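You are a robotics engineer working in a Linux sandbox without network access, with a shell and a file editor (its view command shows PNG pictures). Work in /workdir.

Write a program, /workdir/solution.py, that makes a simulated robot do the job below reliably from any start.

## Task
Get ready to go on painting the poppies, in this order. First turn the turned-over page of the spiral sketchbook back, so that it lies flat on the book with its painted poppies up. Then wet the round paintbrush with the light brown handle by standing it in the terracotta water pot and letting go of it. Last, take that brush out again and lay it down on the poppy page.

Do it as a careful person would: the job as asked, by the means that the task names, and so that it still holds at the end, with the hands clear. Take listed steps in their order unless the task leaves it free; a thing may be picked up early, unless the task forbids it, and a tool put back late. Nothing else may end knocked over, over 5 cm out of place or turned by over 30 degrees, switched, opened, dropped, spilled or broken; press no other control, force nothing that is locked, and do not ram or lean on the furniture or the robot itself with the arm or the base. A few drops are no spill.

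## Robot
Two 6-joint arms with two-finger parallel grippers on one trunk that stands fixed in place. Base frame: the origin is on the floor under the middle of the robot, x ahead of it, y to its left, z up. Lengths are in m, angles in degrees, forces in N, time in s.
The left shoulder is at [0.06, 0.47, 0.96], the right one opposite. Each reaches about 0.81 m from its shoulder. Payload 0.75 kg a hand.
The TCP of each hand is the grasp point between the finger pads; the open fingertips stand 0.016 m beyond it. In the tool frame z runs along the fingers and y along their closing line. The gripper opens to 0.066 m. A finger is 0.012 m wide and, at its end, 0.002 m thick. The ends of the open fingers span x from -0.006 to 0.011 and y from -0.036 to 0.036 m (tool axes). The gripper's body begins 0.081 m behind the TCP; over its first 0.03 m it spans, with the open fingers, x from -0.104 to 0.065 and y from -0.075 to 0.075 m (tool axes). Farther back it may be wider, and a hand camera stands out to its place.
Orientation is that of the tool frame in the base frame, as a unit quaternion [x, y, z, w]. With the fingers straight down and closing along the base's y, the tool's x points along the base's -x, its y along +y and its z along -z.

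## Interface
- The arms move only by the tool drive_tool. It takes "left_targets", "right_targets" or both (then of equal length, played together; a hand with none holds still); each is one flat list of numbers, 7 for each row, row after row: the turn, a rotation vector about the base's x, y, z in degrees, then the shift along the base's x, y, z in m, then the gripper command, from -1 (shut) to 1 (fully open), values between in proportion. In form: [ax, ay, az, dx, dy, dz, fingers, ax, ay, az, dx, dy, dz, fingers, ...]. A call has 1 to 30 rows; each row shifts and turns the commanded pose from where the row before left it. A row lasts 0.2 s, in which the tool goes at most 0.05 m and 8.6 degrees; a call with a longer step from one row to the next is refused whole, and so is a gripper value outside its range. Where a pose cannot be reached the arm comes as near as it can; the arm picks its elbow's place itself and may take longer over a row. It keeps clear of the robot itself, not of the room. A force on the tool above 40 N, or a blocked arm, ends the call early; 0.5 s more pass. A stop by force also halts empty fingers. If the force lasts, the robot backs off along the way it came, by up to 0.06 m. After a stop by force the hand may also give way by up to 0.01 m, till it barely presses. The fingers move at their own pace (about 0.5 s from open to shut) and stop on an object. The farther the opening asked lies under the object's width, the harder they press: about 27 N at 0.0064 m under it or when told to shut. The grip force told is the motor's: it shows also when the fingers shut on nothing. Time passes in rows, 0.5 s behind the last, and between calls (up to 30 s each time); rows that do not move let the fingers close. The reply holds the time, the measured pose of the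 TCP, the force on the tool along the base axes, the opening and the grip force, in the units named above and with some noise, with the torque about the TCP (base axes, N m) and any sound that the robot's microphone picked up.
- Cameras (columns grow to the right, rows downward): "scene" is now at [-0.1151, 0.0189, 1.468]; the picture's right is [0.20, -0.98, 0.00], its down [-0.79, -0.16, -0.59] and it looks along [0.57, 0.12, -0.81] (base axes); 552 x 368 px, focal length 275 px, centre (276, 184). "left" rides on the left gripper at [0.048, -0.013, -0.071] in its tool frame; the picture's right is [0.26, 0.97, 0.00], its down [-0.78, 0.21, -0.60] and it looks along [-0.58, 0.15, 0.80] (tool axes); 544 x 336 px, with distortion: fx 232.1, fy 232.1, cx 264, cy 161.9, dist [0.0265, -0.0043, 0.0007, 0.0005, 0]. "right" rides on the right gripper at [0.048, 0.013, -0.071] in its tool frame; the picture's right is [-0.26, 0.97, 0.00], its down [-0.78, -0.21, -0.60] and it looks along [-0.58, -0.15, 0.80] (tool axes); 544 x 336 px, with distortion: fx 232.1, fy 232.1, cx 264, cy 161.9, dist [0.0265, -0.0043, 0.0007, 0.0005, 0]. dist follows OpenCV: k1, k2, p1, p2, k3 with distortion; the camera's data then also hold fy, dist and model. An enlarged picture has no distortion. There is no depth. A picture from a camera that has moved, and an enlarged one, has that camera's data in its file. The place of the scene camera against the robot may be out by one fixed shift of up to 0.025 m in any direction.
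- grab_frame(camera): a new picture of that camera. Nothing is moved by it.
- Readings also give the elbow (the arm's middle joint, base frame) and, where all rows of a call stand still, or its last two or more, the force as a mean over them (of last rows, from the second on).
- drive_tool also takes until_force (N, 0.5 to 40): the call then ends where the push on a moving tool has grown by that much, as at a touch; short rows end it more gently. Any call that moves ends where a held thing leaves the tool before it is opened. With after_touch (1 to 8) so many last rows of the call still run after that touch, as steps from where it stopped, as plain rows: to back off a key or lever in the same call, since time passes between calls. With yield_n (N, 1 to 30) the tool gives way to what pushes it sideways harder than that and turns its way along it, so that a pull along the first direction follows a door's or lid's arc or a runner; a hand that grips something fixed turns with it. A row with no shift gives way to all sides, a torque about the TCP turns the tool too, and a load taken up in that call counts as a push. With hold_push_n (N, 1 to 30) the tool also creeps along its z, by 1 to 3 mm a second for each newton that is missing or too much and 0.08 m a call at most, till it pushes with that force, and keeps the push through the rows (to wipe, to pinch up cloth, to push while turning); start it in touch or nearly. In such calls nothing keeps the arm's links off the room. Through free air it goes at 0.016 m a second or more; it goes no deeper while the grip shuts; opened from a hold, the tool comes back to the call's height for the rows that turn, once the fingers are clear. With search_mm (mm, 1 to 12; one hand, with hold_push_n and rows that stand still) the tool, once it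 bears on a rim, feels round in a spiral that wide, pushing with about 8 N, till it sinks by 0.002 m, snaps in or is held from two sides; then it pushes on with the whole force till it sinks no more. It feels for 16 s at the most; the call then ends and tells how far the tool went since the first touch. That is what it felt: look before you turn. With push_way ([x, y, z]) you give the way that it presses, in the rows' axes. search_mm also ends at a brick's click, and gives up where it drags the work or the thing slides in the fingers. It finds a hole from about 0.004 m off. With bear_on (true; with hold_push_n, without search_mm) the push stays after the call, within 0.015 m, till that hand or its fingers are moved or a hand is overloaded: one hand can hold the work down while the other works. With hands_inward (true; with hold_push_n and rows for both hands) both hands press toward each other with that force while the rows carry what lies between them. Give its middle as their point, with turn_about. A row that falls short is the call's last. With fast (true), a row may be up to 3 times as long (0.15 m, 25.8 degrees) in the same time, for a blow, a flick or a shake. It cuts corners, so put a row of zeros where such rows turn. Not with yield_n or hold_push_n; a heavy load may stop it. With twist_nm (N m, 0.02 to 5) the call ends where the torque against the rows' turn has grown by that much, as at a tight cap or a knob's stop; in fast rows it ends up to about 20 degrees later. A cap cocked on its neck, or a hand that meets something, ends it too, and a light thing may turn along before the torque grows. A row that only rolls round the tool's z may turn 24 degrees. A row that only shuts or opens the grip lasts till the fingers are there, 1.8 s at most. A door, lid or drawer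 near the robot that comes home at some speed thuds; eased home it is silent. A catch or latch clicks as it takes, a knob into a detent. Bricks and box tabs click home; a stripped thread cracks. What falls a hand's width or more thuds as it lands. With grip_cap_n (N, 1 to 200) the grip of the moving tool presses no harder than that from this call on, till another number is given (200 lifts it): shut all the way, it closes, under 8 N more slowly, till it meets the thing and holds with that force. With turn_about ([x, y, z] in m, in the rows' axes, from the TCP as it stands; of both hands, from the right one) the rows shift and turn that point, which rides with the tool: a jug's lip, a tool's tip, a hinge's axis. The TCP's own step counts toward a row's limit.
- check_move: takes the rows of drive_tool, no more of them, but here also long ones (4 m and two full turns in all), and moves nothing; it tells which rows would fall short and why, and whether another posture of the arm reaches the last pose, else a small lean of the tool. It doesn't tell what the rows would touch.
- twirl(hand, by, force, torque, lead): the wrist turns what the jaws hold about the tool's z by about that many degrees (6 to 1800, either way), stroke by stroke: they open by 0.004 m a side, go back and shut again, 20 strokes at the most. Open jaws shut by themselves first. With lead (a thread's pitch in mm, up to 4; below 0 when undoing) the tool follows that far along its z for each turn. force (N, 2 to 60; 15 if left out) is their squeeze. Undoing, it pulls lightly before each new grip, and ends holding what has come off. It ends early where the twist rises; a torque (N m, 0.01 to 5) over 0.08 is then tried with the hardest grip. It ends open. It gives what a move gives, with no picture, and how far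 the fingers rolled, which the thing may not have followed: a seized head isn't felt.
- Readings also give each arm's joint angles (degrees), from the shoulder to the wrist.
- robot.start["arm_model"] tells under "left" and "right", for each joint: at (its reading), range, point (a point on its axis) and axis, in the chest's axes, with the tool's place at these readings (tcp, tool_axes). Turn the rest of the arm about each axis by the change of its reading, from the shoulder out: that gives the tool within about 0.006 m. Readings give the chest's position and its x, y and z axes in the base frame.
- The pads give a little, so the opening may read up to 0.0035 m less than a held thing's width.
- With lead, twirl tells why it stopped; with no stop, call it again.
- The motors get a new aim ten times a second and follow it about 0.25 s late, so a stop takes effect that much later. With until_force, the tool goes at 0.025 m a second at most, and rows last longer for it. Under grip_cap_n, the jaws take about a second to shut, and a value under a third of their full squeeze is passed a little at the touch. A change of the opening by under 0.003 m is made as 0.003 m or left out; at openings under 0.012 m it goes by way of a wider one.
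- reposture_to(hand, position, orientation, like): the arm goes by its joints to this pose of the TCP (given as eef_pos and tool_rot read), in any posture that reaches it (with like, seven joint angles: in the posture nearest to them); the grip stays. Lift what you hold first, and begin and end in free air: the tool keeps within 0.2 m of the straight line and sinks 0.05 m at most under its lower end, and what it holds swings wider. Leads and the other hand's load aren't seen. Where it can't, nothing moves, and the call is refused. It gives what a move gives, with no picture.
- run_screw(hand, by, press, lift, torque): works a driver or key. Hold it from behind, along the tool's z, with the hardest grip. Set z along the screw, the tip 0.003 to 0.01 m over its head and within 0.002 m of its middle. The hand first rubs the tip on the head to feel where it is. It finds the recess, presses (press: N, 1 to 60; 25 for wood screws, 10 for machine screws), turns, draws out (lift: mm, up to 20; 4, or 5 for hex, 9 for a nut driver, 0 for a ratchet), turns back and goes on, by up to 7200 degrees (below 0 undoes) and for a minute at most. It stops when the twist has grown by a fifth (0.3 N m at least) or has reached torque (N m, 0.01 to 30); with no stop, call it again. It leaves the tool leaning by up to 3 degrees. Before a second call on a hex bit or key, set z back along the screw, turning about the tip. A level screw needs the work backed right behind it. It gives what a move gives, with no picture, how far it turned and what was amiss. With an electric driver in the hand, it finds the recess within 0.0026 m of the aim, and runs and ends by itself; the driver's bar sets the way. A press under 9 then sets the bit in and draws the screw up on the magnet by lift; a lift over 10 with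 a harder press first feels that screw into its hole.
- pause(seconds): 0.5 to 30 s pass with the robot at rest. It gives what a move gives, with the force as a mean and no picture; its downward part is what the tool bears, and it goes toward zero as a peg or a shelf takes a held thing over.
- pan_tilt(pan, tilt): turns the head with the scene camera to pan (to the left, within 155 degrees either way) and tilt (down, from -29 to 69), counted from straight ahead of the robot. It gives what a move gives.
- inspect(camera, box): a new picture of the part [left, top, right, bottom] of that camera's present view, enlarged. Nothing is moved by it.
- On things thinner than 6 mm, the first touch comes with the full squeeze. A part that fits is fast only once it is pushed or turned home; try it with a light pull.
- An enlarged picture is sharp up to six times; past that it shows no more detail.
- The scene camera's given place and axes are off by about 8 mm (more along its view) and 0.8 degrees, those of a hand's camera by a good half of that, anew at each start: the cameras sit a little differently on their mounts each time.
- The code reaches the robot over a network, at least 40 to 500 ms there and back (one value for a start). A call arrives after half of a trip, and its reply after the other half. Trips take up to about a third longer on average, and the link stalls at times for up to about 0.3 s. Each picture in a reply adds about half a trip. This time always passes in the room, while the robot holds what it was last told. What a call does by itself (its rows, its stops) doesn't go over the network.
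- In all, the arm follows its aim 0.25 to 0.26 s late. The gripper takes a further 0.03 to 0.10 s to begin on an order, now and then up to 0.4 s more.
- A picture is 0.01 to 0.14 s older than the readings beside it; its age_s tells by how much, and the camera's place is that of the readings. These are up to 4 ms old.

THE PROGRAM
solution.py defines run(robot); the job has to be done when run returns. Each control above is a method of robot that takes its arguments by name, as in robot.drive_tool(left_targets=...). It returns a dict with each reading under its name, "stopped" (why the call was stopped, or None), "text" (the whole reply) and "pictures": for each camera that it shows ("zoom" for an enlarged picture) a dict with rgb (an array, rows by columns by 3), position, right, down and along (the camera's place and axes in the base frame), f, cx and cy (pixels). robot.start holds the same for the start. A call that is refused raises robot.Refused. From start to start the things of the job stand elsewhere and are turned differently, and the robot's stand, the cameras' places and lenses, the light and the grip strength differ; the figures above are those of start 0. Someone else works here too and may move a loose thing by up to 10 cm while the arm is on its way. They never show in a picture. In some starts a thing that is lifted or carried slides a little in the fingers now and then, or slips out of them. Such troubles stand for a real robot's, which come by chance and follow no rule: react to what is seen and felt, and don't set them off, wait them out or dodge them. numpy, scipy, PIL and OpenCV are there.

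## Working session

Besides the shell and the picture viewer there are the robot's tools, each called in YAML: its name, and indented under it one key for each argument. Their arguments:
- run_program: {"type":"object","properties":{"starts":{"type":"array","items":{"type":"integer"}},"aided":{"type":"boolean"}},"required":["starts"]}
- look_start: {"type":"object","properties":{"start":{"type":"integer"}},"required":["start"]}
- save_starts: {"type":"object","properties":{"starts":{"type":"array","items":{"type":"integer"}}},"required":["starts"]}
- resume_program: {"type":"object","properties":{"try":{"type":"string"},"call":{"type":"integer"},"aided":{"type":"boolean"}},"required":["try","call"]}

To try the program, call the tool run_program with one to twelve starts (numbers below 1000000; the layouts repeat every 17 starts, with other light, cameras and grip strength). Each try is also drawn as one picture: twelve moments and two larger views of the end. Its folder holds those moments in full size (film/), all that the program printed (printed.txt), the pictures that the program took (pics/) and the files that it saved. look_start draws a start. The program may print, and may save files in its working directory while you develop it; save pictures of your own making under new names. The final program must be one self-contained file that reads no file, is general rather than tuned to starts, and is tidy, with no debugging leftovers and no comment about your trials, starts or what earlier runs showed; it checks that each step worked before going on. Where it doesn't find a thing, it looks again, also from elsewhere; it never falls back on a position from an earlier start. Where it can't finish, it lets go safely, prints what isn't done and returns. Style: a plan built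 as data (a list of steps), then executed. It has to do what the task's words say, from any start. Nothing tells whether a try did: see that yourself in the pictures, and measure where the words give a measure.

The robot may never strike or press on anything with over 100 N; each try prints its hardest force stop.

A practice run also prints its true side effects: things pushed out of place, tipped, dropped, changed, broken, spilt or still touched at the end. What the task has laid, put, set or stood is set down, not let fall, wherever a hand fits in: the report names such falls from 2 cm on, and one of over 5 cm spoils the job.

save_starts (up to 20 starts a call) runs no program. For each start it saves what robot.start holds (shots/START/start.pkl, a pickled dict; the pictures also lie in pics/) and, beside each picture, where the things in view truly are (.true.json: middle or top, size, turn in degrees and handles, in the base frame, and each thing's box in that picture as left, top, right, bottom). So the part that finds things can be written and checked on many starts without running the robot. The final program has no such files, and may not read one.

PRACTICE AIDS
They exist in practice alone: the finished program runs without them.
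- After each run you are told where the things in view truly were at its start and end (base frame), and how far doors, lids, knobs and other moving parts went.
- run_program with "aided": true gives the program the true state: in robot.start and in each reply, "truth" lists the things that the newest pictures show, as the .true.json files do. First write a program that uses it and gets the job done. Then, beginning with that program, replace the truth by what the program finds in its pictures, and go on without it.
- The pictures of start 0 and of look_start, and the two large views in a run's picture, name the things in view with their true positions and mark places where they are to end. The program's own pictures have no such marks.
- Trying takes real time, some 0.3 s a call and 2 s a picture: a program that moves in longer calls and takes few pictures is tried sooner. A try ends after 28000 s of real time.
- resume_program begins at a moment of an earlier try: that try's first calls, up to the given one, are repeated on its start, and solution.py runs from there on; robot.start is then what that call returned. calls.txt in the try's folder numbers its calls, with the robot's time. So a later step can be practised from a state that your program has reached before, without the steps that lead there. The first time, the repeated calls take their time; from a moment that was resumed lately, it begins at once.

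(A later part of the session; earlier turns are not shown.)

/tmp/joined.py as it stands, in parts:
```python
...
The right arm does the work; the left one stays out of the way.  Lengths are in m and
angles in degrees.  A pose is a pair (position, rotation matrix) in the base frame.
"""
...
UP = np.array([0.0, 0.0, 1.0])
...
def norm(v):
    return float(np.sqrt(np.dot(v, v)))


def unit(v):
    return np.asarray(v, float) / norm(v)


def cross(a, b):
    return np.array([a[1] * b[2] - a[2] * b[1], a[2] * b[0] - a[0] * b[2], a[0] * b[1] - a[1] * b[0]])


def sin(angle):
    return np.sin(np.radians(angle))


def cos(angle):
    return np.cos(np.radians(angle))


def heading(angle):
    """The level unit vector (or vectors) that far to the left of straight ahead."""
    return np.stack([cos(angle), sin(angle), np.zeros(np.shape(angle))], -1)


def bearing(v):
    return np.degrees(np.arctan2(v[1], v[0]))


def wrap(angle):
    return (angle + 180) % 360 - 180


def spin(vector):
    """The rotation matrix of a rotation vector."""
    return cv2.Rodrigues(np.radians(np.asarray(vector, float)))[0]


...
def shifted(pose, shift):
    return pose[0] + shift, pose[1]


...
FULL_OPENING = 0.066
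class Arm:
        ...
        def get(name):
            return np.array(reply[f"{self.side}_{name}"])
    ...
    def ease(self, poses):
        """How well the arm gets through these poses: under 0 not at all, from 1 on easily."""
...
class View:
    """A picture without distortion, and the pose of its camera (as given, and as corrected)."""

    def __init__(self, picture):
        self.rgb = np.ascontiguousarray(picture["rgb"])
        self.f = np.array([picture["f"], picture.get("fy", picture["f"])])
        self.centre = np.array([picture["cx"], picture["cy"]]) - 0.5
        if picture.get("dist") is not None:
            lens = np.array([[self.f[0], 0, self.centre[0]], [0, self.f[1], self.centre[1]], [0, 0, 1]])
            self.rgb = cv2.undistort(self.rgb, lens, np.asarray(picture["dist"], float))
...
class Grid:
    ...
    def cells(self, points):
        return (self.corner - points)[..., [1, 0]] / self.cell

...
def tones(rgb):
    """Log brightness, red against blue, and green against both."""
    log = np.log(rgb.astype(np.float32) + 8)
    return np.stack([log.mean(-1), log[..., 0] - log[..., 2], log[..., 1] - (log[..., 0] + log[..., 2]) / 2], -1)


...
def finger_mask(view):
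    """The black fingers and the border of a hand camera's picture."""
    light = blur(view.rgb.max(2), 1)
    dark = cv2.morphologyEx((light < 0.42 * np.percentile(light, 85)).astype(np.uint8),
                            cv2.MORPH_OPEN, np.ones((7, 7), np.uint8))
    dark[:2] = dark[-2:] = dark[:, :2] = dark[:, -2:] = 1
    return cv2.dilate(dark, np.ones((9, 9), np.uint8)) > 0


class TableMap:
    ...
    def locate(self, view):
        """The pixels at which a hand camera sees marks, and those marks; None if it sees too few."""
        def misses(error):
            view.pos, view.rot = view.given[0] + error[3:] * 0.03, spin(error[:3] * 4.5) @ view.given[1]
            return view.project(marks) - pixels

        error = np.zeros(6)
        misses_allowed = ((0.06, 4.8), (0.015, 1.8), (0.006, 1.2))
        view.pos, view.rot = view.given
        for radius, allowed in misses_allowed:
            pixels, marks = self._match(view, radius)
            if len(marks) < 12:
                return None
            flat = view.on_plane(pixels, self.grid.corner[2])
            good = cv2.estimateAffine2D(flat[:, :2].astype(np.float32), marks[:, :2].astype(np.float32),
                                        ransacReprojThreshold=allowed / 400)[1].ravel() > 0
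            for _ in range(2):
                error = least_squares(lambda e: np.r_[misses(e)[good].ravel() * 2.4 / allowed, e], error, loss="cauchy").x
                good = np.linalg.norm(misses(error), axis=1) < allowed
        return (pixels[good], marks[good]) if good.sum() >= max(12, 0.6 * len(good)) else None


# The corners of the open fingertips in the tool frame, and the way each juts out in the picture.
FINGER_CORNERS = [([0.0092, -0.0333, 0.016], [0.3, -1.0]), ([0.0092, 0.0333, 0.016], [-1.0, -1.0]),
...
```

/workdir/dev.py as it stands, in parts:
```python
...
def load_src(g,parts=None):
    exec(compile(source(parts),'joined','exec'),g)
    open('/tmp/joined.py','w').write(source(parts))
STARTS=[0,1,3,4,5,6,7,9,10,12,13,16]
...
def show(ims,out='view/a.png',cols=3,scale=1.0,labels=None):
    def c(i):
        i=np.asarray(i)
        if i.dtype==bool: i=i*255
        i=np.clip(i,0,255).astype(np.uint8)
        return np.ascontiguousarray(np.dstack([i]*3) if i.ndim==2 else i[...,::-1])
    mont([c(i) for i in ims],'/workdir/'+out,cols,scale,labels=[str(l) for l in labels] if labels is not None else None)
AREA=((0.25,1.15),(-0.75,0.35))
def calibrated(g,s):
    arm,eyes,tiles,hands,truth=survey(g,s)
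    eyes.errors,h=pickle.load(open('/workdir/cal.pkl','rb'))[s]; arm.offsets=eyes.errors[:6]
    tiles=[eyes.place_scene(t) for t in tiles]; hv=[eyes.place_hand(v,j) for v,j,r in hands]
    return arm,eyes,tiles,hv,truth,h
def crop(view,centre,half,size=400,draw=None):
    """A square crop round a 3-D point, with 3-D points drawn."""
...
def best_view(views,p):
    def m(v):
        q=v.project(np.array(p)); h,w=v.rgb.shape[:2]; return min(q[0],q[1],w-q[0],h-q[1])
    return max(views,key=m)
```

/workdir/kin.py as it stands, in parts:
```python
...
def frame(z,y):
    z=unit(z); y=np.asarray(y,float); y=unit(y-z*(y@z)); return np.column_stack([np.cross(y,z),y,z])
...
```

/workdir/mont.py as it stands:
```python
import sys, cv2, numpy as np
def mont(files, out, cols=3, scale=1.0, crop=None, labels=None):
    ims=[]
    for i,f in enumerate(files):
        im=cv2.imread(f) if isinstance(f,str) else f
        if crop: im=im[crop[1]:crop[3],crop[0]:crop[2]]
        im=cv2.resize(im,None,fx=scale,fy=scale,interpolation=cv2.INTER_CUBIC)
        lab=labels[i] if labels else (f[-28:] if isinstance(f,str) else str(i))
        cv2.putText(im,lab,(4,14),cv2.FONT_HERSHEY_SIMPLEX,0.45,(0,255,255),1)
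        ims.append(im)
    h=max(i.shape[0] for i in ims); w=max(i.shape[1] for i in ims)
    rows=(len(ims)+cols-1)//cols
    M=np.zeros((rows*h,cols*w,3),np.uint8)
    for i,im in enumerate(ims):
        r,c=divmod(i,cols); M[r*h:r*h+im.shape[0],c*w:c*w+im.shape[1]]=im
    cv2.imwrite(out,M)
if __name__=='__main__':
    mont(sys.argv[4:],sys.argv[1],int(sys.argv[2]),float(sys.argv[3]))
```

View /workdir/view/a.png

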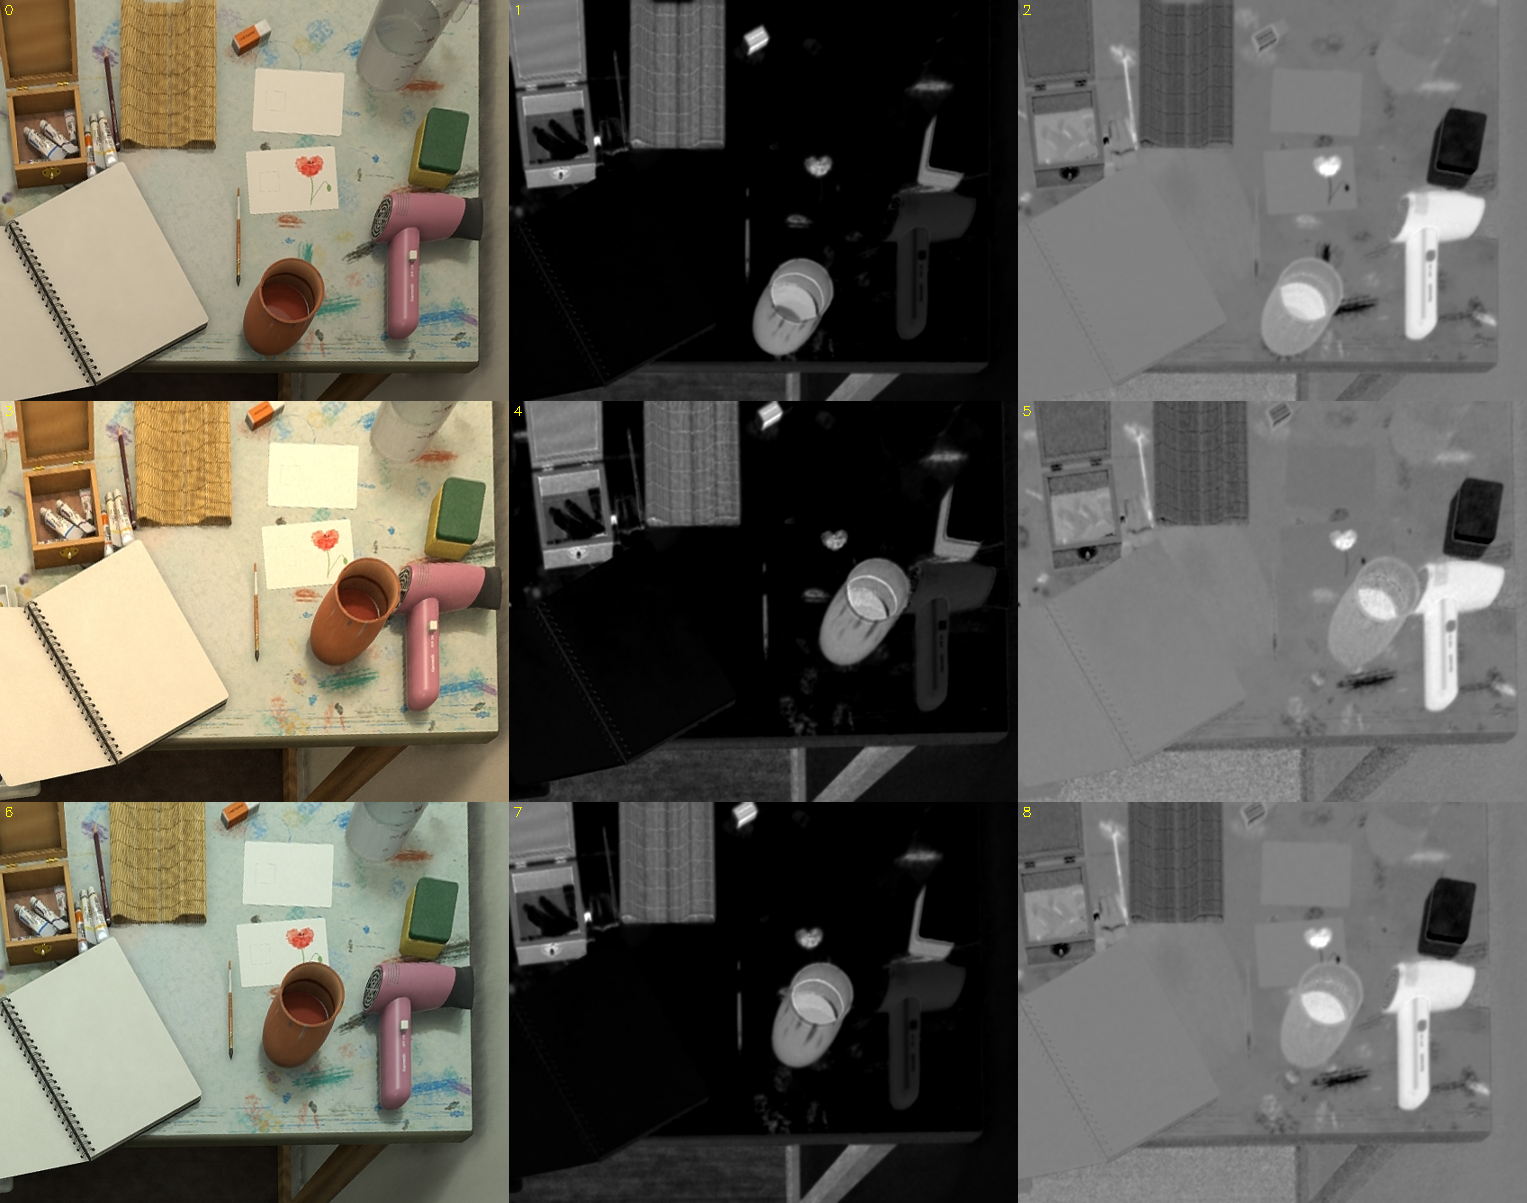

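```bash
cd /workdir; cp src/b_cam.py b_cam_old.py; cat > src/b_cam.py <<'EOF'

# ---------------------------------------------------------------- pictures

BLACK = (-3.0, 0.0, 0.0)


def tones(rgb):
    """Log brightness, red against blue, and green against both."""
    log = np.log(rgb.astype(np.float32) + 8)
    return np.stack([log.mean(-1), log[..., 0] - log[..., 2], log[..., 1] - (log[..., 0] + log[..., 2]) / 2], -1)


def ramp(values, zero, one):
    return np.clip((values - zero) / (one - zero), 0, 1)


def blur(image, sigma):
    return cv2.GaussianBlur(image, (0, 0), sigma)


def lookup(image, pixels, outside=0):
    flat = np.clip(pixels.reshape(-1, 2), -10, 10000).astype(np.float32)
    padded = np.zeros((-(-len(flat) // 1024), 1024, 2), np.float32)
    padded.reshape(-1, 2)[:len(flat)] = flat
    values = cv2.remap(image, padded, None, cv2.INTER_LINEAR, borderValue=outside)
    return values.reshape((-1,) + image.shape[2:])[:len(flat)].reshape(pixels.shape[:-1] + image.shape[2:])


class View:
    """A picture without distortion, and the pose of its camera (as given, and as corrected)."""

    def __init__(self, picture):
        self.rgb = np.ascontiguousarray(picture["rgb"])
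        self.f = np.array([picture["f"], picture.get("fy", picture["f"])])
        self.centre = np.array([picture["cx"], picture["cy"]]) - 0.5
        if picture.get("dist") is not None:
            lens = np.array([[self.f[0], 0, self.centre[0]], [0, self.f[1], self.centre[1]], [0, 0, 1]])
            self.rgb = cv2.undistort(self.rgb, lens, np.asarray(picture["dist"], float))
        axes = np.column_stack([picture["right"], picture["down"], picture["along"]])
        self.given = np.asarray(picture["position"], float), Rotation.from_matrix(axes).as_matrix()
        self.pos, self.rot = self.given

    @cached_property
    def tone(self):
        """The tones against those of the picture's palest parts: the table and the paper."""
        tone, pale = tones(self.rgb), self.rgb.min(-1)
        return tone - np.median(tone[pale >= np.percentile(pale, 70)], 0)

    def project(self, points):
        local = (np.asarray(points) - self.pos) @ self.rot
        return local[..., :2] / np.maximum(local[..., 2:], 1e-4) * self.f + self.centre

    def on_plane(self, pixels, height):
        flat = (np.asarray(pixels, float) - self.centre) / self.f
        rays = np.concatenate([flat, np.ones_like(flat[..., :1])], -1) @ self.rot.T
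        return self.pos + rays * (height - self.pos[2]) / np.minimum(rays[..., 2:], -1e-6)

    def sample(self, points):
        """The tones in which the points show; those outside the picture are black."""
        return lookup(self.tone, self.project(points), BLACK)

    def across(self, points, along):
        """Unit vectors square to the lines of sight to the points and to a direction."""
        sideways = np.cross(points - self.pos, along)
        return sideways / np.linalg.norm(sideways, axis=-1, keepdims=True)


CELL = 0.0015  # a pixel of the view from above


def disk(radius):
    return cv2.getStructuringElement(cv2.MORPH_ELLIPSE, (2 * int(round(radius / CELL)) + 1,) * 2)


class Overhead(View):
    """The scene camera's pictures joined into one that looks straight down on the table."""

    def __init__(self, views, area, height):
        (x0, x1), (y0, y1) = area
        eye, shape = views[0].pos, (int((x1 - x0) / CELL), int((y1 - y0) / CELL))
        super().__init__(dict(rgb=np.zeros(shape + (3,), np.float32), position=eye, f=(eye[2] - height) / CELL,
                              cx=(y1 - eye[1]) / CELL, cy=(x1 - eye[0]) / CELL,
                              right=[0, -1, 0], down=[-1, 0, 0], along=[0, 0, -1]))
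        self.height = height
        self.points = self.on_plane(np.indices(shape)[::-1].transpose(1, 2, 0), height)
        weights = np.zeros(shape, np.float32)
        for view in views:
            inner = np.pad(np.ones(np.subtract(view.rgb.shape[:2], 4), np.uint8), 2)
            pixels = view.project(self.points)
            weight = lookup(np.minimum(cv2.distanceTransform(inner, cv2.DIST_C, 3), 10), pixels)
            self.rgb += lookup(view.rgb, pixels) * weight[..., None]
            weights += weight
        self.rgb /= np.maximum(weights, 1e-6)[..., None]
        self.seen = weights > 0.5

    @cached_property
    def things(self):
        """Where something bulky hides the pale table, or the table ends."""
        tone = blur(self.tone, 1)
        odd = ((tone[..., 0] < -0.55) | (tone[..., 1] > 0.35) | (tone[..., 2] < -0.14)).astype(np.uint8)
        odd = cv2.morphologyEx(odd, cv2.MORPH_CLOSE, disk(0.003))
        bulky = cv2.morphologyEx(odd, cv2.MORPH_OPEN, disk(0.011))
        return (odd & cv2.dilate(bulky, disk(0.012)) > 0) | ~self.seen


def finger_mask(view):
    """The black fingers and the border of a hand camera's picture."""
    light = blur(view.rgb.max(2), 1)
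    dark = cv2.morphologyEx((light < 0.42 * np.percentile(light, 85)).astype(np.uint8),
                            cv2.MORPH_OPEN, np.ones((7, 7), np.uint8))
    dark[:2] = dark[-2:] = dark[:, :2] = dark[:, -2:] = 1
    return cv2.dilate(dark, np.ones((9, 9), np.uint8)) > 0


class Marks:
    """The paint marks on the bare table, by which a hand camera tells where it is."""

    PATCH = 12  # pixels from a mark to the edge of its patch

    def __init__(self, overhead, raised):
        self.overhead = overhead
        self.texture = self._texture(overhead.rgb, overhead.seen)
        taken = cv2.dilate((overhead.things | raised).astype(np.uint8), np.ones((2 * self.PATCH + 3,) * 2, np.uint8),
                           borderType=cv2.BORDER_CONSTANT, borderValue=1)
        strength = sum(cv2.cornerMinEigenVal(np.ascontiguousarray(self.texture[..., k]), self.PATCH)
                       for k in range(3)) * (taken == 0)
        self.cells = []
        while len(self.cells) < 700 and strength.max() > 1e-6:
            self.cells.append(cv2.minMaxLoc(strength)[3])
            cv2.circle(strength, self.cells[-1], self.PATCH, 0, -1)

    @staticmethod
    def _texture(image, seen):
        weight = seen.astype(np.float32)
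        tone = tones(image) * np.float32([0.5, 1, 1.5]) * weight[..., None]
        fine, coarse = (blur(tone, sigma) / np.maximum(blur(weight, sigma), 1e-3)[..., None] for sigma in (1, 5.3))
        return np.clip(fine - coarse, -0.12, 0.12) * weight[..., None]

    def _match(self, view, radius):
        top_view, half, reach = self.overhead, self.PATCH, int(radius / CELL)
        pixels = view.project(top_view.points)
        coarseness = ((top_view.points - view.pos) ** 2).sum(2) / (view.pos[2] - top_view.height) / view.f[0]
        seen = (lookup((~finger_mask(view)).astype(np.float32), pixels) > 0.98) & (coarseness < 0.007)
        texture = self._texture(lookup(view.rgb, pixels), seen)
        cover = cv2.blur(seen.astype(np.float32), (2 * half + 1,) * 2, borderType=cv2.BORDER_CONSTANT)
        whole = (cover > 0.9).astype(np.uint8)
        near = cv2.dilate(whole, disk(radius / 2))
        pairs = []
        for x, y in (cell for cell in self.cells if near[cell[::-1]]):
            left, top = max(x - half - reach, 0), max(y - half - reach, 0)
            fit = cv2.matchTemplate(texture[top:y + half + reach + 1, left:x + half + reach + 1],
                                    self.texture[y - half:y + half + 1, x - half:x + half + 1], cv2.TM_CCOEFF_NORMED)
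            rows, columns = fit.shape
            _, best, _, (i, j) = cv2.minMaxLoc(fit, whole[top + half:, left + half:][:rows, :columns].copy())
            if best > 0.55 and 0 < i < columns - 1 and 0 < j < rows - 1 and best >= fit[j - 1:j + 2, i - 1:i + 2].max():
                di, dj = (0.5 * (a - c) / min(a - 2 * b + c, -1e-6)
                          for a, b, c in (fit[j, i - 1:i + 2], fit[j - 1:j + 2, i]))
                pairs.append([left + half + i + di, top + half + j + dj, x, y])
        places = top_view.on_plane(np.reshape(pairs, (-1, 2, 2)), top_view.height)
        return view.project(places[:, 0]), places[:, 1]

    def locate(self, view):
        """The pixels at which a hand camera sees marks, and those marks; None if it sees too few."""
        def misses(error):
            view.pos, view.rot = start[0] + error[3:] * 0.03, spin(error[:3] * 4.5) @ start[1]
            return view.project(marks) - pixels

        start, error = (view.pos, view.rot), np.zeros(6)
        for radius, allowed in ((0.06, 4.8), (0.015, 1.8), (0.006, 1.2)):
            pixels, marks = self._match(view, radius)
            if len(marks) < 12:
                return None
            flat = view.on_plane(pixels, self.overhead.height)
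            good = cv2.estimateAffine2D(np.float32(flat[:, :2]), np.float32(marks[:, :2]),
                                        ransacReprojThreshold=allowed / 400)[1].ravel() > 0
            for _ in range(2):
                error = least_squares(lambda e: np.r_[misses(e)[good].ravel() * 2.4 / allowed, e],
                                      error, loss="cauchy").x
                good = np.linalg.norm(misses(error), axis=1) < allowed
        return (pixels[good], marks[good]) if good.sum() >= max(12, 0.6 * len(good)) else None


EOF
python3 - <<'EOF'
s=open('/workdir/b_cam_old.py').read()
i=s.index('# The corners of the open fingertips')
open('/workdir/src/b_cam.py','a').write(s[i:])
EOF
cat > src/c_find.py <<'EOF'

# ---------------------------------------------------------------- finding things

def climb(score, start, spread, rounds=9, count=400):
    """The parameters near start that score best, and their score; score rates many sets at once."""
    random = np.random.default_rng(0)
    best, spread = np.array(start, float), np.array(spread, float)
    for _ in range(rounds):
        tries = np.vstack([best, best + spread * random.standard_normal((count, len(best)))])
        scores = score(tries)
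        best, spread = tries[scores.argmax()], 0.68 * spread
    return best, float(scores.max())


def best_strokes(overhead, image, rate, height, count):
    """The places and headings of the best-rated straight things in an image like the overhead view.

    rate gets the image turned so that the heading runs to the right, and gives a rating of each
    pixel for that heading, and maybe one for the opposite heading.
    """
    size, found = int(np.hypot(*image.shape[:2])), []
    for angle in range(0, 180, 3):
        turn = cv2.getRotationMatrix2D((image.shape[1] / 2, image.shape[0] / 2), -90 - angle, 1)
        turn[:, 2] += size / 2 - np.array(image.shape[1::-1]) / 2
        for side, rating in enumerate(rate(cv2.warpAffine(image, turn, (size, size)))):
            _, best, _, pixel = cv2.minMaxLoc(rating)
            place = overhead.on_plane(cv2.invertAffineTransform(turn) @ [*pixel, 1], height)
            found.append((best, place, angle + 180 * side))
    chosen = []
    for _, place, angle in sorted(found, key=lambda entry: -entry[0]):
        if all(norm(place - other) > 0.02 or abs(wrap(angle - way)) > 15 for other, way in chosen):
            chosen.append((place, angle))
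    return chosen[:count]


def box_mean(image, length, width=CELL):
    return cv2.blur(image, (int(length / CELL) | 1, int(width / CELL) | 1))


def moved(image, right=0.0, down=0.0):
    """Each pixel takes the value of the one that far to its right and below it."""
    return np.roll(image, (-round(down / CELL), -round(right / CELL)), (0, 1))


class Book(namedtuple("Book", "hinge yaw angle")):
    """The middle of the spiral's axis, the heading from there across the book, and the page's turn."""

    LENGTH, WIDTH, PAGE = 0.297, 0.2115, 0.217
    AXIS, TOP = 0.011, 0.0145  # above the table
    OFF_AXIS = 0.004  # of the page's plane

    @property
    def along(self):
        """The way along the spiral that leads away from the robot."""
        way = heading(self.yaw + 90)
        return way * np.sign(way[0])

    def outward(self, angle):
        """The way from the spiral to the page's free edge, with the page turned by angle."""
        return np.multiply.outer(cos(angle), heading(self.yaw)) + np.multiply.outer(sin(angle), UP)

    def point(self, out, along, angle=0.0):
        """A point of the page when it is turned by angle."""
        return (self.hinge + np.multiply.outer(out, self.outward(angle)) + np.multiply.outer(along, self.along)
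                + self.OFF_AXIS * self.outward(angle + 90))

    def covers(self, points, margin=0.0):
        out, along = (points - self.hinge) @ heading(self.yaw), (points - self.hinge) @ self.along
        return (np.abs(along) < self.LENGTH / 2 + margin) & (out > -0.012 - margin) & (out < self.PAGE + margin)


def outline_score(view, hinge, yaw, angle, width):
    """How clearly a sheet's three free edges show; hinge, yaw and angle hold many cases."""
    outs, alongs, half = np.linspace(0.025, width - 0.008, 14), np.linspace(-0.14, 0.14, 14), Book.LENGTH / 2
    ones, zeros = np.ones(14), np.zeros(14)
    edge = np.column_stack([np.r_[outs, outs, width * ones], np.r_[half * ones, -half * ones, alongs]])
    normal = np.column_stack([np.r_[zeros, zeros, ones], np.r_[ones, -ones, zeros]])
    outward = cos(angle)[:, None] * heading(yaw) + sin(angle)[:, None] * UP
    face = -sin(angle)[:, None] * heading(yaw) + cos(angle)[:, None] * UP
    axes, origin = np.stack([outward, heading(yaw + 90)], 1), (hinge + Book.OFF_AXIS * face)[:, None]
    total = 0
    for step in (0.0015, 0.004):
        inside, outside = (view.sample(origin + (edge + side * step * normal) @ axes) for side in (-1, 1))
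        contrast = np.linalg.norm((inside - outside) * [1, 1, 2], axis=-1)
        total += (contrast / (contrast + 0.08) * ramp(inside[..., 0], -0.7, -0.35)).mean(1) / 2
    return total


def poppy_share(view, book):
    """The share of the book's top that shows red."""
    out, along = np.meshgrid(np.linspace(0.02, 0.2, 60), np.linspace(-0.135, 0.135, 80))
    tone = view.sample(book.point(out, along))
    return float(np.mean((tone[..., 1] > 0.35) & (tone[..., 2] < -0.15)))


def find_book(overhead):
    """The sketchbook by its spiral and its edges; None if it does not show."""
    def rate(wire):
        stripe = box_mean(wire, 0.28, 0.018)
        return [stripe - np.maximum(moved(stripe, down=0.026), moved(stripe, down=-0.026))]

    def hinges(tries):
        return np.column_stack([tries[:, :2], np.full(len(tries), overhead.height + Book.AXIS)])

    def shut(tries):
        return outline_score(overhead, hinges(tries), tries[:, 2], 0 * tries[:, 2], Book.WIDTH)

    def turned(tries):
        return shut(tries) + outline_score(overhead, hinges(tries), tries[:, 2], tries[:, 3], Book.PAGE)

    light = np.ascontiguousarray(overhead.tone[..., 0])
    paper = cv2.morphologyEx(light, cv2.MORPH_CLOSE, disk(0.012))
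    wire = np.clip(paper - light, 0, 0.6) * (paper > -0.4)
    fits = [climb(shut, [*place[:2], angle + side], [0.005, 0.005, 1.5])
            for place, angle in best_strokes(overhead, wire, rate, overhead.height + Book.TOP, 2) for side in (90, -90)]
    best, score = max(fits, key=lambda fit: fit[1])
    DEV["book"] = [round(f[1], 2) for f in fits]  # DEV
    if score < 0.4:
        return None
    book = Book(hinges(best[None])[0], wrap(best[2]), 0.0)
    if poppy_share(overhead, book) > 0.01:
        return book
    tries = np.array([[*best, angle] for angle in np.arange(92, 172, 0.5)])
    best, score = climb(turned, tries[turned(tries).argmax()], [0.001, 0.001, 0.3, 1.0], rounds=5)
    DEV["book"] += [round(score, 2)]  # DEV
    return Book(hinges(best[None])[0], wrap(best[2]), best[3])


class Pot(namedtuple("Pot", "foot")):
    """The middle of the water pot's foot."""

    PROFILE = np.array([[0.0, 0.033], [0.008, 0.041], [0.02, 0.048], [0.035, 0.051], [0.05, 0.050],
                        [0.065, 0.047], [0.08, 0.0445], [0.088, 0.046]])  # heights and radii
    HEIGHT, RADIUS, MOUTH, FLOOR = 0.089, 0.051, 0.041, 0.009


def terracotta(tone):
    return ramp(tone[..., 1], 0.2, 0.6) * ramp(tone[..., 2], 0.06, 0.01)


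def pot_outline(view, foot):
    """Points of the pot's outline in a view, from its foot, and the ways out of the outline there."""
    heights = np.linspace(0, Pot.PROFILE[-1, 0], 23)
    rings = (heights[:, None, None] * UP
             + np.interp(heights, *Pot.PROFILE.T)[:, None, None] * heading(np.arange(0, 360, 4))).reshape(-1, 3)
    sight = foot + Pot.HEIGHT / 2 * UP - view.pos
    first = view.across(foot, view.rot[:, 0] + 0.1 * view.rot[:, 1])
    turns = np.arange(0, 360, 7.5)[:, None]
    ways = cos(turns) * first + sin(turns) * unit(cross(sight, first))
    rays = foot + rings - view.pos
    return rings[(ways @ (rays / (rays @ sight)[:, None]).T).argmax(1)], ways


def fit_pot(views, foot, spread):
    """The pot near foot by its outline, and the share of that outline that shows."""
    def score(tries):
        feet, total = np.column_stack([tries, np.full(len(tries), foot[2])])[:, None], 0
        for view, (points, ways) in zip(views, outlines):
            for step in (0.002, 0.005):
                inside, outside = (terracotta(view.sample(feet + points + side * step * ways)) for side in (-1, 1))
                total += (inside - outside).mean(1) / 2 / len(views)
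        return total

    outlines = [pot_outline(view, foot) for view in views]
    best, share = climb(score, foot[:2], [spread, spread], count=200)
    return Pot(np.r_[best, foot[2]]), share


def find_pot(overhead):
    """The terracotta pot anywhere on the table; None if it does not show."""
    blobs = blur(terracotta(blur(overhead.tone, 1)).astype(np.float32), 0.025 / CELL)
    fits = []
    for _ in range(3):
        pixel = cv2.minMaxLoc(blobs)[3]
        cv2.circle(blobs, pixel, int(0.08 / CELL), 0, -1)
        middle = overhead.on_plane(pixel, overhead.height + Pot.HEIGHT / 2)
        fits.append(fit_pot([overhead], middle - Pot.HEIGHT / 2 * UP, 0.015))
    pot, share = max(fits, key=lambda fit: fit[1])
    DEV["pot"] = [round(f[1], 2) for f in fits]  # DEV
    return pot if share > 0.5 else None


class Brush(namedtuple("Brush", "tip way")):
    """The tip of the bristles, and the way from there along the handle."""

    LENGTH, RADIUS = 0.164, 0.0035
    # From where to where each band runs, its radius and its tones: bristles, ferrule, handle, white band, end.
    BANDS = [(0.004, 0.016, 0.003, (-1.3, 0.25, 0.08)), (0.020, 0.042, 0.003, (-0.65, 0.62, 0.12)),
             (0.046, 0.109, 0.0035, (-0.55, 0.63, 0.01)), (0.114, 0.147, 0.0024, (0.0, 0.02, -0.01)),
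             (0.152, 0.161, 0.002, (-0.5, 0.48, 0.02))]

    def at(self, distance):
        return self.tip + np.multiply.outer(distance, self.way)


def unlike(tone, expected):
    difference = (tone - np.float32(expected)) * np.float32([0.6, 1.0, 2.0])
    return np.sqrt((difference * difference).sum(-1))


def band_score(middle, left, right):
    """How much more a line has a band's tones than what lies on both sides, from their unlikeness."""
    return np.clip(np.minimum(left, right) - middle, -0.3, 0.5)


def brush_score(view, tips, ways):
    """How well the view bears out each of many brushes, in metres of clearly seen band."""
    def scores(distances, radius, expected):
        line = tips[:, None] + distances[:, None] * ways[:, None]
        across = view.across(line[:, :1], ways[:, None])
        left, inner_left, inner_right, right = (unlike(view.sample(line + offset * across), expected) for offset in (
            -radius - 0.0025, -0.35 * radius, 0.35 * radius, radius + 0.0025))
        return band_score((inner_left + inner_right) / 2, left, right)

    total = 0
    for start, end, radius, expected in Brush.BANDS:
        distances = np.linspace(start, end, 2 + int((end - start) / 0.005))
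        total += scores(distances, radius, expected).mean(1) * 2 * max(end - start, 0.025)
    for beyond, (_, _, radius, expected) in ((-0.003, Brush.BANDS[0]), (Brush.LENGTH + 0.003, Brush.BANDS[-1])):
        total -= 0.015 * np.maximum(scores(np.array([beyond]), radius, expected)[:, 0], 0)
    return total


def fit_lying(views, brush, spread):
    """A brush that lies level, near the given one and at its height, and its score."""
    def brushes(tries):
        ways = heading(tries[:, 2])
        return np.column_stack([tries[:, :2], np.full(len(tries), middle[2])]) - Brush.LENGTH / 2 * ways, ways

    middle = brush.at(Brush.LENGTH / 2)
    best, score = climb(lambda tries: sum(brush_score(view, *brushes(tries)) for view in views),
                        [*middle[:2], bearing(brush.way)], [spread, spread, 600 * spread], count=600)
    return Brush(*(part[0] for part in brushes(best[None]))), score


def find_lying(overhead, height):
    """The likeliest brushes lying at about that height, each with its score, the best first."""
    def rate(turned):
        ratings = [0, 0]
        for (start, end, _, _), layer in zip(bands, cv2.split(turned)):
            gain = box_mean(band_score(layer, moved(layer, down=0.006), moved(layer, down=-0.006)), end - start)
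            for side in (0, 1):
                offset = (1 - 2 * side) * (start + end - Brush.LENGTH) / 2
                ratings[side] = ratings[side] + moved(gain, right=offset) * max(end - start, 0.025)
        return ratings

    bands = Brush.BANDS[:4]
    layers = cv2.merge([unlike(overhead.tone, expected) for _, _, _, expected in bands])
    fits = [fit_lying([overhead], Brush(place - Brush.LENGTH / 2 * heading(angle), heading(angle)), 0.002)
            for place, angle in best_strokes(overhead, layers, rate, height, 5)]
    return sorted(fits, key=lambda fit: -fit[1])


DEV = {}  # DEV
EOF
cat > t9.py <<'EOF'
from dev import *
load_src(globals())
np.set_printoptions(precision=1,suppress=True,linewidth=200)
for s in STARTS:
    arm,eyes,tiles,hv,truth,h=calibrated(globals(),s)
    O=Overhead(tiles,AREA,h); t0=time.time()
    B=find_book(O); t1=time.time(); P=find_pot(O); t2=time.time(); R=find_lying(O,h+0.0035); t3=time.time()
    dz=np.array([0,0,h-0.75])
    print(s,'book',(B.hinge-truth['poppy page']['pivot']-dz)*1000,'%.1f %.1f'%(B.yaw,B.angle),DEV['book'],'pot',(P.foot-truth['terracotta water pot']['centre'])[:2]*1000,DEV['pot'],
      'brush',(R[0][0].at(0.082)-truth['round paintbrush']['centre'])[:2]*1000,'%.1f'%bearing(R[0][0].way),[round(r[1],3) for r in R[:3]],'t %.1f %.1f %.1f'%(t1-t0,t2-t1,t3-t2))
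EOF
time python3 t9.py
```

```text
0 book [-0.7 -5.3  0. ] -61.2 150.5 [0.28, 0.83, 0.34, 0.31, 1.64] pot [-0.5 -5.6] [0.88, 0.14, 0.1] brush [ 1.1 -5.4] -0.3 [0.14, 0.077, 0.073] t 0.5 0.1 1.9
1 book [-1.7 -7.1  0. ] -62.0 150.7 [0.33, 0.82, 0.26, 0.39, 1.62] pot [-7.3 -6.9] [0.88, 0.15, 0.15] brush [-4.8 -8.9] -1.1 [0.13, 0.077, 0.072] t 0.5 0.1 2.2
3 book [ 0.2 -5.5  0. ] -61.5 150.6 [0.33, 0.83, 0.34, 0.29, 1.62] pot [-0.8 -5.2] [0.87, 0.87, 0.13] brush [ 1.3 -5.6] -0.5 [0.14, 0.082, 0.068] t 0.5 0.1 1.8
4 book [14.8 -6.   0. ] -61.1 150.3 [0.36, 0.83, 0.28, 0.38, 1.59] pot [13.3 -4.2] [0.92, 0.14, 0.13] brush [15.9 -5.2] -0.4 [0.133, 0.078, 0.074] t 0.5 0.1 1.9
5 book [1.1 1.6 0. ] -60.7 150.6 [0.28, 0.83, 0.34, 0.44, 1.6] pot [3.6 2.6] [0.89, 0.9, 0.13] brush [4.1 2.7] 0.1 [0.138, 0.08, 0.067] t 0.5 0.1 2.1
6 book [-1.2  5.2  0. ] -61.3 151.5 [0.4, 0.82, 0.33, 0.44, 1.62] pot [0.4 4. ] [0.81, 0.16, 0.14] brush [1.4 4.5] -0.2 [0.135, 0.082, 0.07] t 0.5 0.1 1.5
7 book [0.7 1.4 0. ] -61.0 150.1 [0.31, 0.84, 0.33, 0.47, 1.63] pot [0.9 1.9] [0.9, 0.15, 0.17] brush [2.6 1.2] -0.3 [0.14, 0.077, 0.072] t 0.5 0.1 1.8
9 book [-2.1  1.7  0. ] -60.1 150.0 [0.29, 0.83, 0.31, 0.42, 1.56] pot [2.1 4.7] [0.93, 0.14, 0.14] brush [3.3 4.1] 0.4 [0.142, 0.079, 0.074] t 0.5 0.1 1.6
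10 book [-14.5   5.5   0. ] -60.2 150.8 [0.25, 0.83, 0.37, 0.4, 1.55] pot [-10.    8.3] [0.86, 0.15, 0.85] brush [-8.6  8.2] 0.7 [0.14, 0.08, 0.068] t 0.5 0.1 1.8
12 book [-16.   12.1   0. ] -59.8 150.5 [0.3, 0.82, 0.35, 0.38, 1.58] pot [-5.9 14.6] [0.86, 0.87, 0.12] brush [-6.5 14.9] 1.2 [0.136, 0.077, 0.073] t 0.5 0.1 1.8
13 book [-8.4  5.4  0. ] -60.1 150.2 [0.28, 0.83, 0.27, 0.39, 1.59] pot [-1.3  7.1] [0.9, 0.16, 0.14] brush [-1.   7.8] 0.9 [0.138, 0.078, 0.07] t 0.4 0.1 1.4
16 book [1.7 1.8 0. ] -61.3 151.1 [0.31, 0.81, 0.33, 0.45, 1.6] pot [1.5 0.7] [0.89, 0.9, 0.13] brush [2.9 1.3] -0.4 [0.126, 0.073, 0.07] t 0.4 0.1 1.9
real	0m30.330s
user	0m32.189s
sys	0m3.714s
```

```bash
cd /workdir; cat > t9.py <<'EOF'
from dev import *
load_src(globals())
np.set_printoptions(precision=1,suppress=True,linewidth=200)
ims=[];ims2=[]
for s in (0,12,16):
    arm,eyes,tiles,hv,truth,h=calibrated(globals(),s)
    O=Overhead(tiles,AREA,h)
    B=find_book(O); P=find_pot(O); R=find_lying(O,h+0.0035)
    im=np.clip(O.rgb,0,255).astype(np.uint8).copy()
    im[O.things]=im[O.things]*0.6+[0,0,80]
    for k,(b,sc) in enumerate(R):
        p=O.project(b.at(np.array([0,0.164]))).astype(int); cv2.line(im,tuple(p[0].tolist()),tuple(p[1].tolist()),(0,255,0),1); cv2.putText(im,'%.3f'%sc,tuple(p[0].tolist()),0,0.4,(0,0,255))
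    for ang,w in ((0,Book.WIDTH),(B.angle,Book.PAGE)):
        p=O.project(B.point(np.array([0,w,w,0]),np.array([-1,-1,1,1])*0.1485,ang)); cv2.polylines(im,[(p*16).astype(np.int32)],True,(255,0,0),1,cv2.LINE_AA,4)
    ims.append(im[100:,:])
    for v in (best_view(tiles,P.foot+0.04*UP),hv[2]):
        ims2.append(crop(v,P.foot+0.045*UP,0.09,366,P.foot+pot_outline(v,P.foot)[0]))
show(ims+[np.hstack(ims2[i:i+2]) for i in (0,2,4)],cols=3,scale=0.85)
EOF
time python3 t9.py
```

```text
real	0m8.945s
user	0m9.102s
sys	0m1.433s
```

View /workdir/view/a.png

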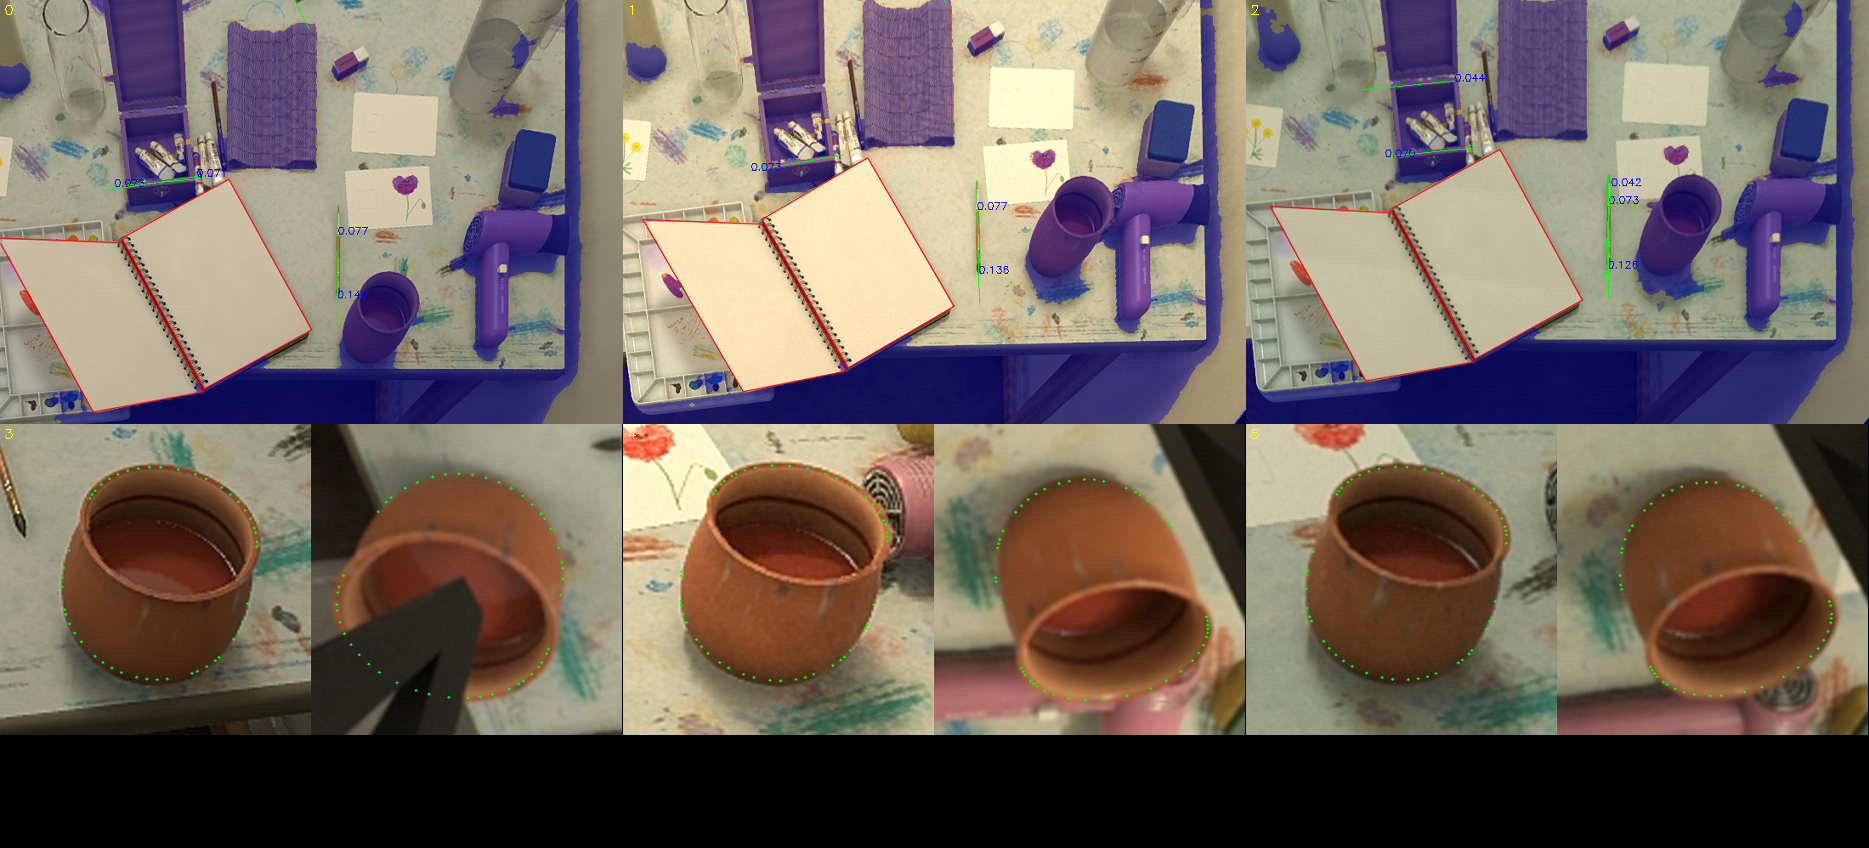

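```bash
cd /workdir; python3 - <<'EOF'
s=open('src/c_find.py').read()
s=s.replace('''[[0.0, 0.033], [0.008, 0.041], [0.02, 0.048], [0.035, 0.051], [0.05, 0.050],
                        [0.065, 0.047], [0.08, 0.0445], [0.088, 0.046]]''','''[[0.0, 0.035], [0.008, 0.043], [0.02, 0.049], [0.035, 0.051], [0.05, 0.0505],
                        [0.065, 0.048], [0.08, 0.045], [0.089, 0.047]]''')
open('src/c_find.py','w').write(s)
EOF
cat > src/d_plan.py <<'EOF'

# ---------------------------------------------------------------- choosing poses

FINGERTIP = np.array([0.0045, 0.0, 0.016])  # the middle between the fingers' ends, in the tool frame


def box_points(xs, ys, zs, step=0.02):
    return list(product(*(np.linspace(low, high, 1 + int(np.ceil((high - low) / step))) for low, high in (xs, ys, zs))))


# The hand behind its fingers, in the tool frame: rail, camera, motor, camera bracket, wrist.
PALM = np.array(box_points((-0.02, 0.02), (-0.077, 0.077), (-0.095, -0.069))
                + box_points((0.04, 0.065), (0.0, 0.026), (-0.09, -0.067))
                + box_points((-0.04, 0.03), (-0.027, 0.027), (-0.14, -0.095), 0.03)
                + box_points((-0.113, -0.06), (-0.023, 0.023), (-0.13, -0.085), 0.027)
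                + box_points((-0.035, 0.035), (-0.035, 0.035), (-0.22, -0.16), 0.035))


def finger_points(width):
    """The corners of the tapering fingers' cross-sections, in the tool frame."""
    return np.array([[x, side * (width / 2 + y), FINGERTIP[2] - back]
                     for back in np.arange(0, 0.062, 0.01) for side in (-1, 1)
                     for x in (-0.001 - 0.43 * back, 0.01 + 0.34 * back) for y in (0, 0.002 + 0.43 * back)])


def carried(poses, points):
    """Points of the tool frame in the base frame, for each of the poses."""
    return np.array([pos for pos, _ in poses])[:, None] + points @ np.array([rot.T for _, rot in poses])


def pose_with(point, place, rot):
    """The pose of that orientation that brings a point of the tool frame to a place."""
    return place - rot @ point, rot


def axes_from(z, y):
    """The orientation with the fingers along z, closing as nearly along y as they can."""
    y = unit(y - (y @ z) * z)
    return np.column_stack([cross(y, z), y, z])


def page_sweep(book, side, first, last, slew, tilt, reach):
    """Poses of the open fingers astride the page's near edge, from where it is down to the book."""
    poses = []
    for share in np.linspace(0, 1, 13):
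        angle = book.angle * (1 - share)
        way = heading(bearing(book.along) + first + (last - first) * share ** slew)
        rot = axes_from(cos(tilt) * way - sin(tilt) * UP, side * book.outward(angle + 90))
        overlap = 0.02 + FULL_OPENING / 2 * abs(rot[:, 1] @ book.along)
        poses.append(pose_with(FINGERTIP, book.point(0.17 + (reach - 0.17) * share, overlap - Book.LENGTH / 2, angle), rot))
    return poses
EOF
cat > t10.py <<'EOF'
from dev import *
load_src(globals())
np.set_printoptions(precision=2,suppress=True,linewidth=200)
arm,eyes,tiles,hv,truth,h=calibrated(globals(),0); arm.offsets*=0
print(arm.kin.limits)
offs=[(dx,dy) for dx in (0,.05,.1) for dy in (0,-.05)]
res=[]
for side,first,last,slew,tilt,reach in product((1,-1),(-20,0,20),(40,20,0,-20,-35,-50),(1,),(25,35,45,55),(0.13,0.16,0.19)):
    e=[];c=[]
    for dx,dy in offs:
        B=Book(np.array([0.436+dx,0.066+dy,0.761]),-61,152)
        P=page_sweep(B,side,first,last,slew,tilt,reach)
        P[-1]=shifted(P[-1],0.03*UP)
        e.append(arm.ease(P))
        H=carried(P,PALM); d=H-np.array([0.396+dx,-0.29+dy,0.75]); 
        c.append((np.hypot(np.maximum(np.hypot(d[...,0],d[...,1])-0.051,0),np.maximum(d[...,2]-0.089,0)).min(),H[...,2].min()-0.75))
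    res.append((min(e),np.min(c,0),(side,first,last,slew,tilt,reach),np.array(e)))
res.sort(key=lambda r:-min(r[0],1)-0.01*r[1][0])
for r in res[:40]: print(r[2],r[1]*100,r[3])
EOF
time python3 t10.py
```

```text
[[-175.  175.]
 [-104.   70.]
 [   2.  178.]
 [-175.  175.]
 [-105.  126.]
 [-175.  175.]]
(-1, 0, -50, 1, 35, 0.13) [11.53  2.7 ] [1. 1. 1. 1. 1. 1.]
(-1, 0, -35, 1, 25, 0.13) [9.88 0.71] [1. 1. 1. 1. 1. 1.]
(-1, 0, -35, 1, 35, 0.13) [9.52 2.68] [1. 1. 1. 1. 1. 1.]
(-1, 0, -50, 1, 25, 0.16) [9.43 1.11] [1. 1. 1. 1. 1. 1.]
(-1, 0, -50, 1, 35, 0.16) [8.99 3.07] [1. 1. 1. 1. 1. 1.]
(-1, 0, -20, 1, 25, 0.13) [7.53 0.7 ] [1. 1. 1. 1. 1. 1.]
(-1, 0, -20, 1, 35, 0.13) [7.32 2.68] [1. 1. 1. 1. 1. 1.]
(-1, 0, -35, 1, 25, 0.16) [7.24 1.11] [1. 1. 1. 1. 1. 1.]
(-1, 0, -35, 1, 35, 0.16) [6.91 3.07] [1. 1. 1. 1. 1. 1.]
(-1, 0, -50, 1, 25, 0.19) [6.84 1.11] [1. 1. 1. 1. 1. 1.]
(-1, 0, -50, 1, 35, 0.19) [6.43 3.07] [1. 1. 1. 1. 1. 1.]
(-1, 0, -20, 1, 25, 0.16) [4.84 1.11] [1. 1. 1. 1. 1. 1.]
(-1, 0, -35, 1, 25, 0.19) [4.47 1.11] [1. 1. 1. 1. 1. 1.]
(-1, 0, -35, 1, 35, 0.19) [4.07 3.07] [1. 1. 1. 1. 1. 1.]
(-1, 0, -20, 1, 25, 0.19) [1.99 1.11] [1. 1. 1. 1. 1. 1.]
(-1, 0, -50, 1, 25, 0.13) [12.09  0.74] [1.   1.   1.   1.   0.99 1.  ]
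(-1, 0, -20, 1, 35, 0.16) [4.65 3.07] [1.   1.   1.   1.   1.   0.94]
(-1, 0, -20, 1, 35, 0.19) [1.88 3.07] [1.  1.  1.  1.  1.  0.8]
(1, 20, 40, 1, 55, 0.19) [0.   7.05] [0.64 0.81 0.98 1.   0.84 1.  ]
(-1, 20, -50, 1, 25, 0.13) [11.56  0.73] [1.   1.   0.92 1.   0.59 0.84]
(-1, 20, -35, 1, 25, 0.13) [9.49 0.71] [1.   1.   0.92 1.   0.59 0.84]
(-1, 20, -50, 1, 25, 0.16) [9.16 1.11] [1.   1.   0.92 1.   0.59 0.84]
(-1, 20, -20, 1, 25, 0.13) [7.24 0.7 ] [1.   1.   0.92 1.   0.59 0.84]
(-1, 20, -35, 1, 25, 0.16) [6.95 1.11] [1.   1.   0.92 1.   0.59 0.84]
(-1, 20, -50, 1, 25, 0.19) [6.58 1.11] [1.   1.   0.92 1.   0.59 0.84]
(-1, 20, -20, 1, 25, 0.16) [4.56 1.11] [1.   1.   0.92 1.   0.59 0.83]
(-1, 20, -35, 1, 25, 0.19) [4.28 1.11] [1.   1.   0.92 1.   0.59 0.84]
(-1, 20, -20, 1, 25, 0.19) [1.88 1.11] [1.   1.   0.92 1.   0.59 0.82]
(-1, 0, 0, 1, 25, 0.13) [4.68 0.7 ] [1.   1.   1.   1.   1.   0.54]
(-1, 0, -50, 1, 45, 0.13) [11.02  4.72] [1.   1.   1.   1.   0.47 1.  ]
(-1, 0, -35, 1, 45, 0.13) [9.13 4.71] [1.   1.   1.   1.   0.47 1.  ]
(-1, 0, -50, 1, 45, 0.16) [8.64 5.07] [1.   1.   1.   1.   0.47 1.  ]
(-1, 0, -20, 1, 45, 0.13) [7.21 4.71] [1.   1.   1.   0.9  0.47 0.7 ]
(-1, 0, -35, 1, 45, 0.16) [6.59 5.07] [1.   1.   1.   1.   0.47 1.  ]
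(-1, 0, -50, 1, 45, 0.19) [5.94 5.07] [1.   1.   1.   1.   0.47 1.  ]
(-1, 0, -20, 1, 45, 0.16) [4.79 5.07] [1.   1.   0.99 0.76 0.47 0.56]
(-1, 0, -35, 1, 45, 0.19) [3.93 5.07] [1.   1.   1.   1.   0.47 1.  ]
(1, 20, 40, 1, 55, 0.16) [0.   7.05] [0.47 0.62 0.81 0.92 0.84 1.  ]
(-1, 0, -20, 1, 45, 0.19) [2.01 5.07] [1.   0.87 0.83 0.62 0.47 0.4 ]
(-1, 0, 0, 1, 35, 0.13) [4.75 2.68] [1.   1.   0.72 0.67 0.38 0.32]
real	0m6.412s
user	0m6.446s
sys	0m0.076s
```

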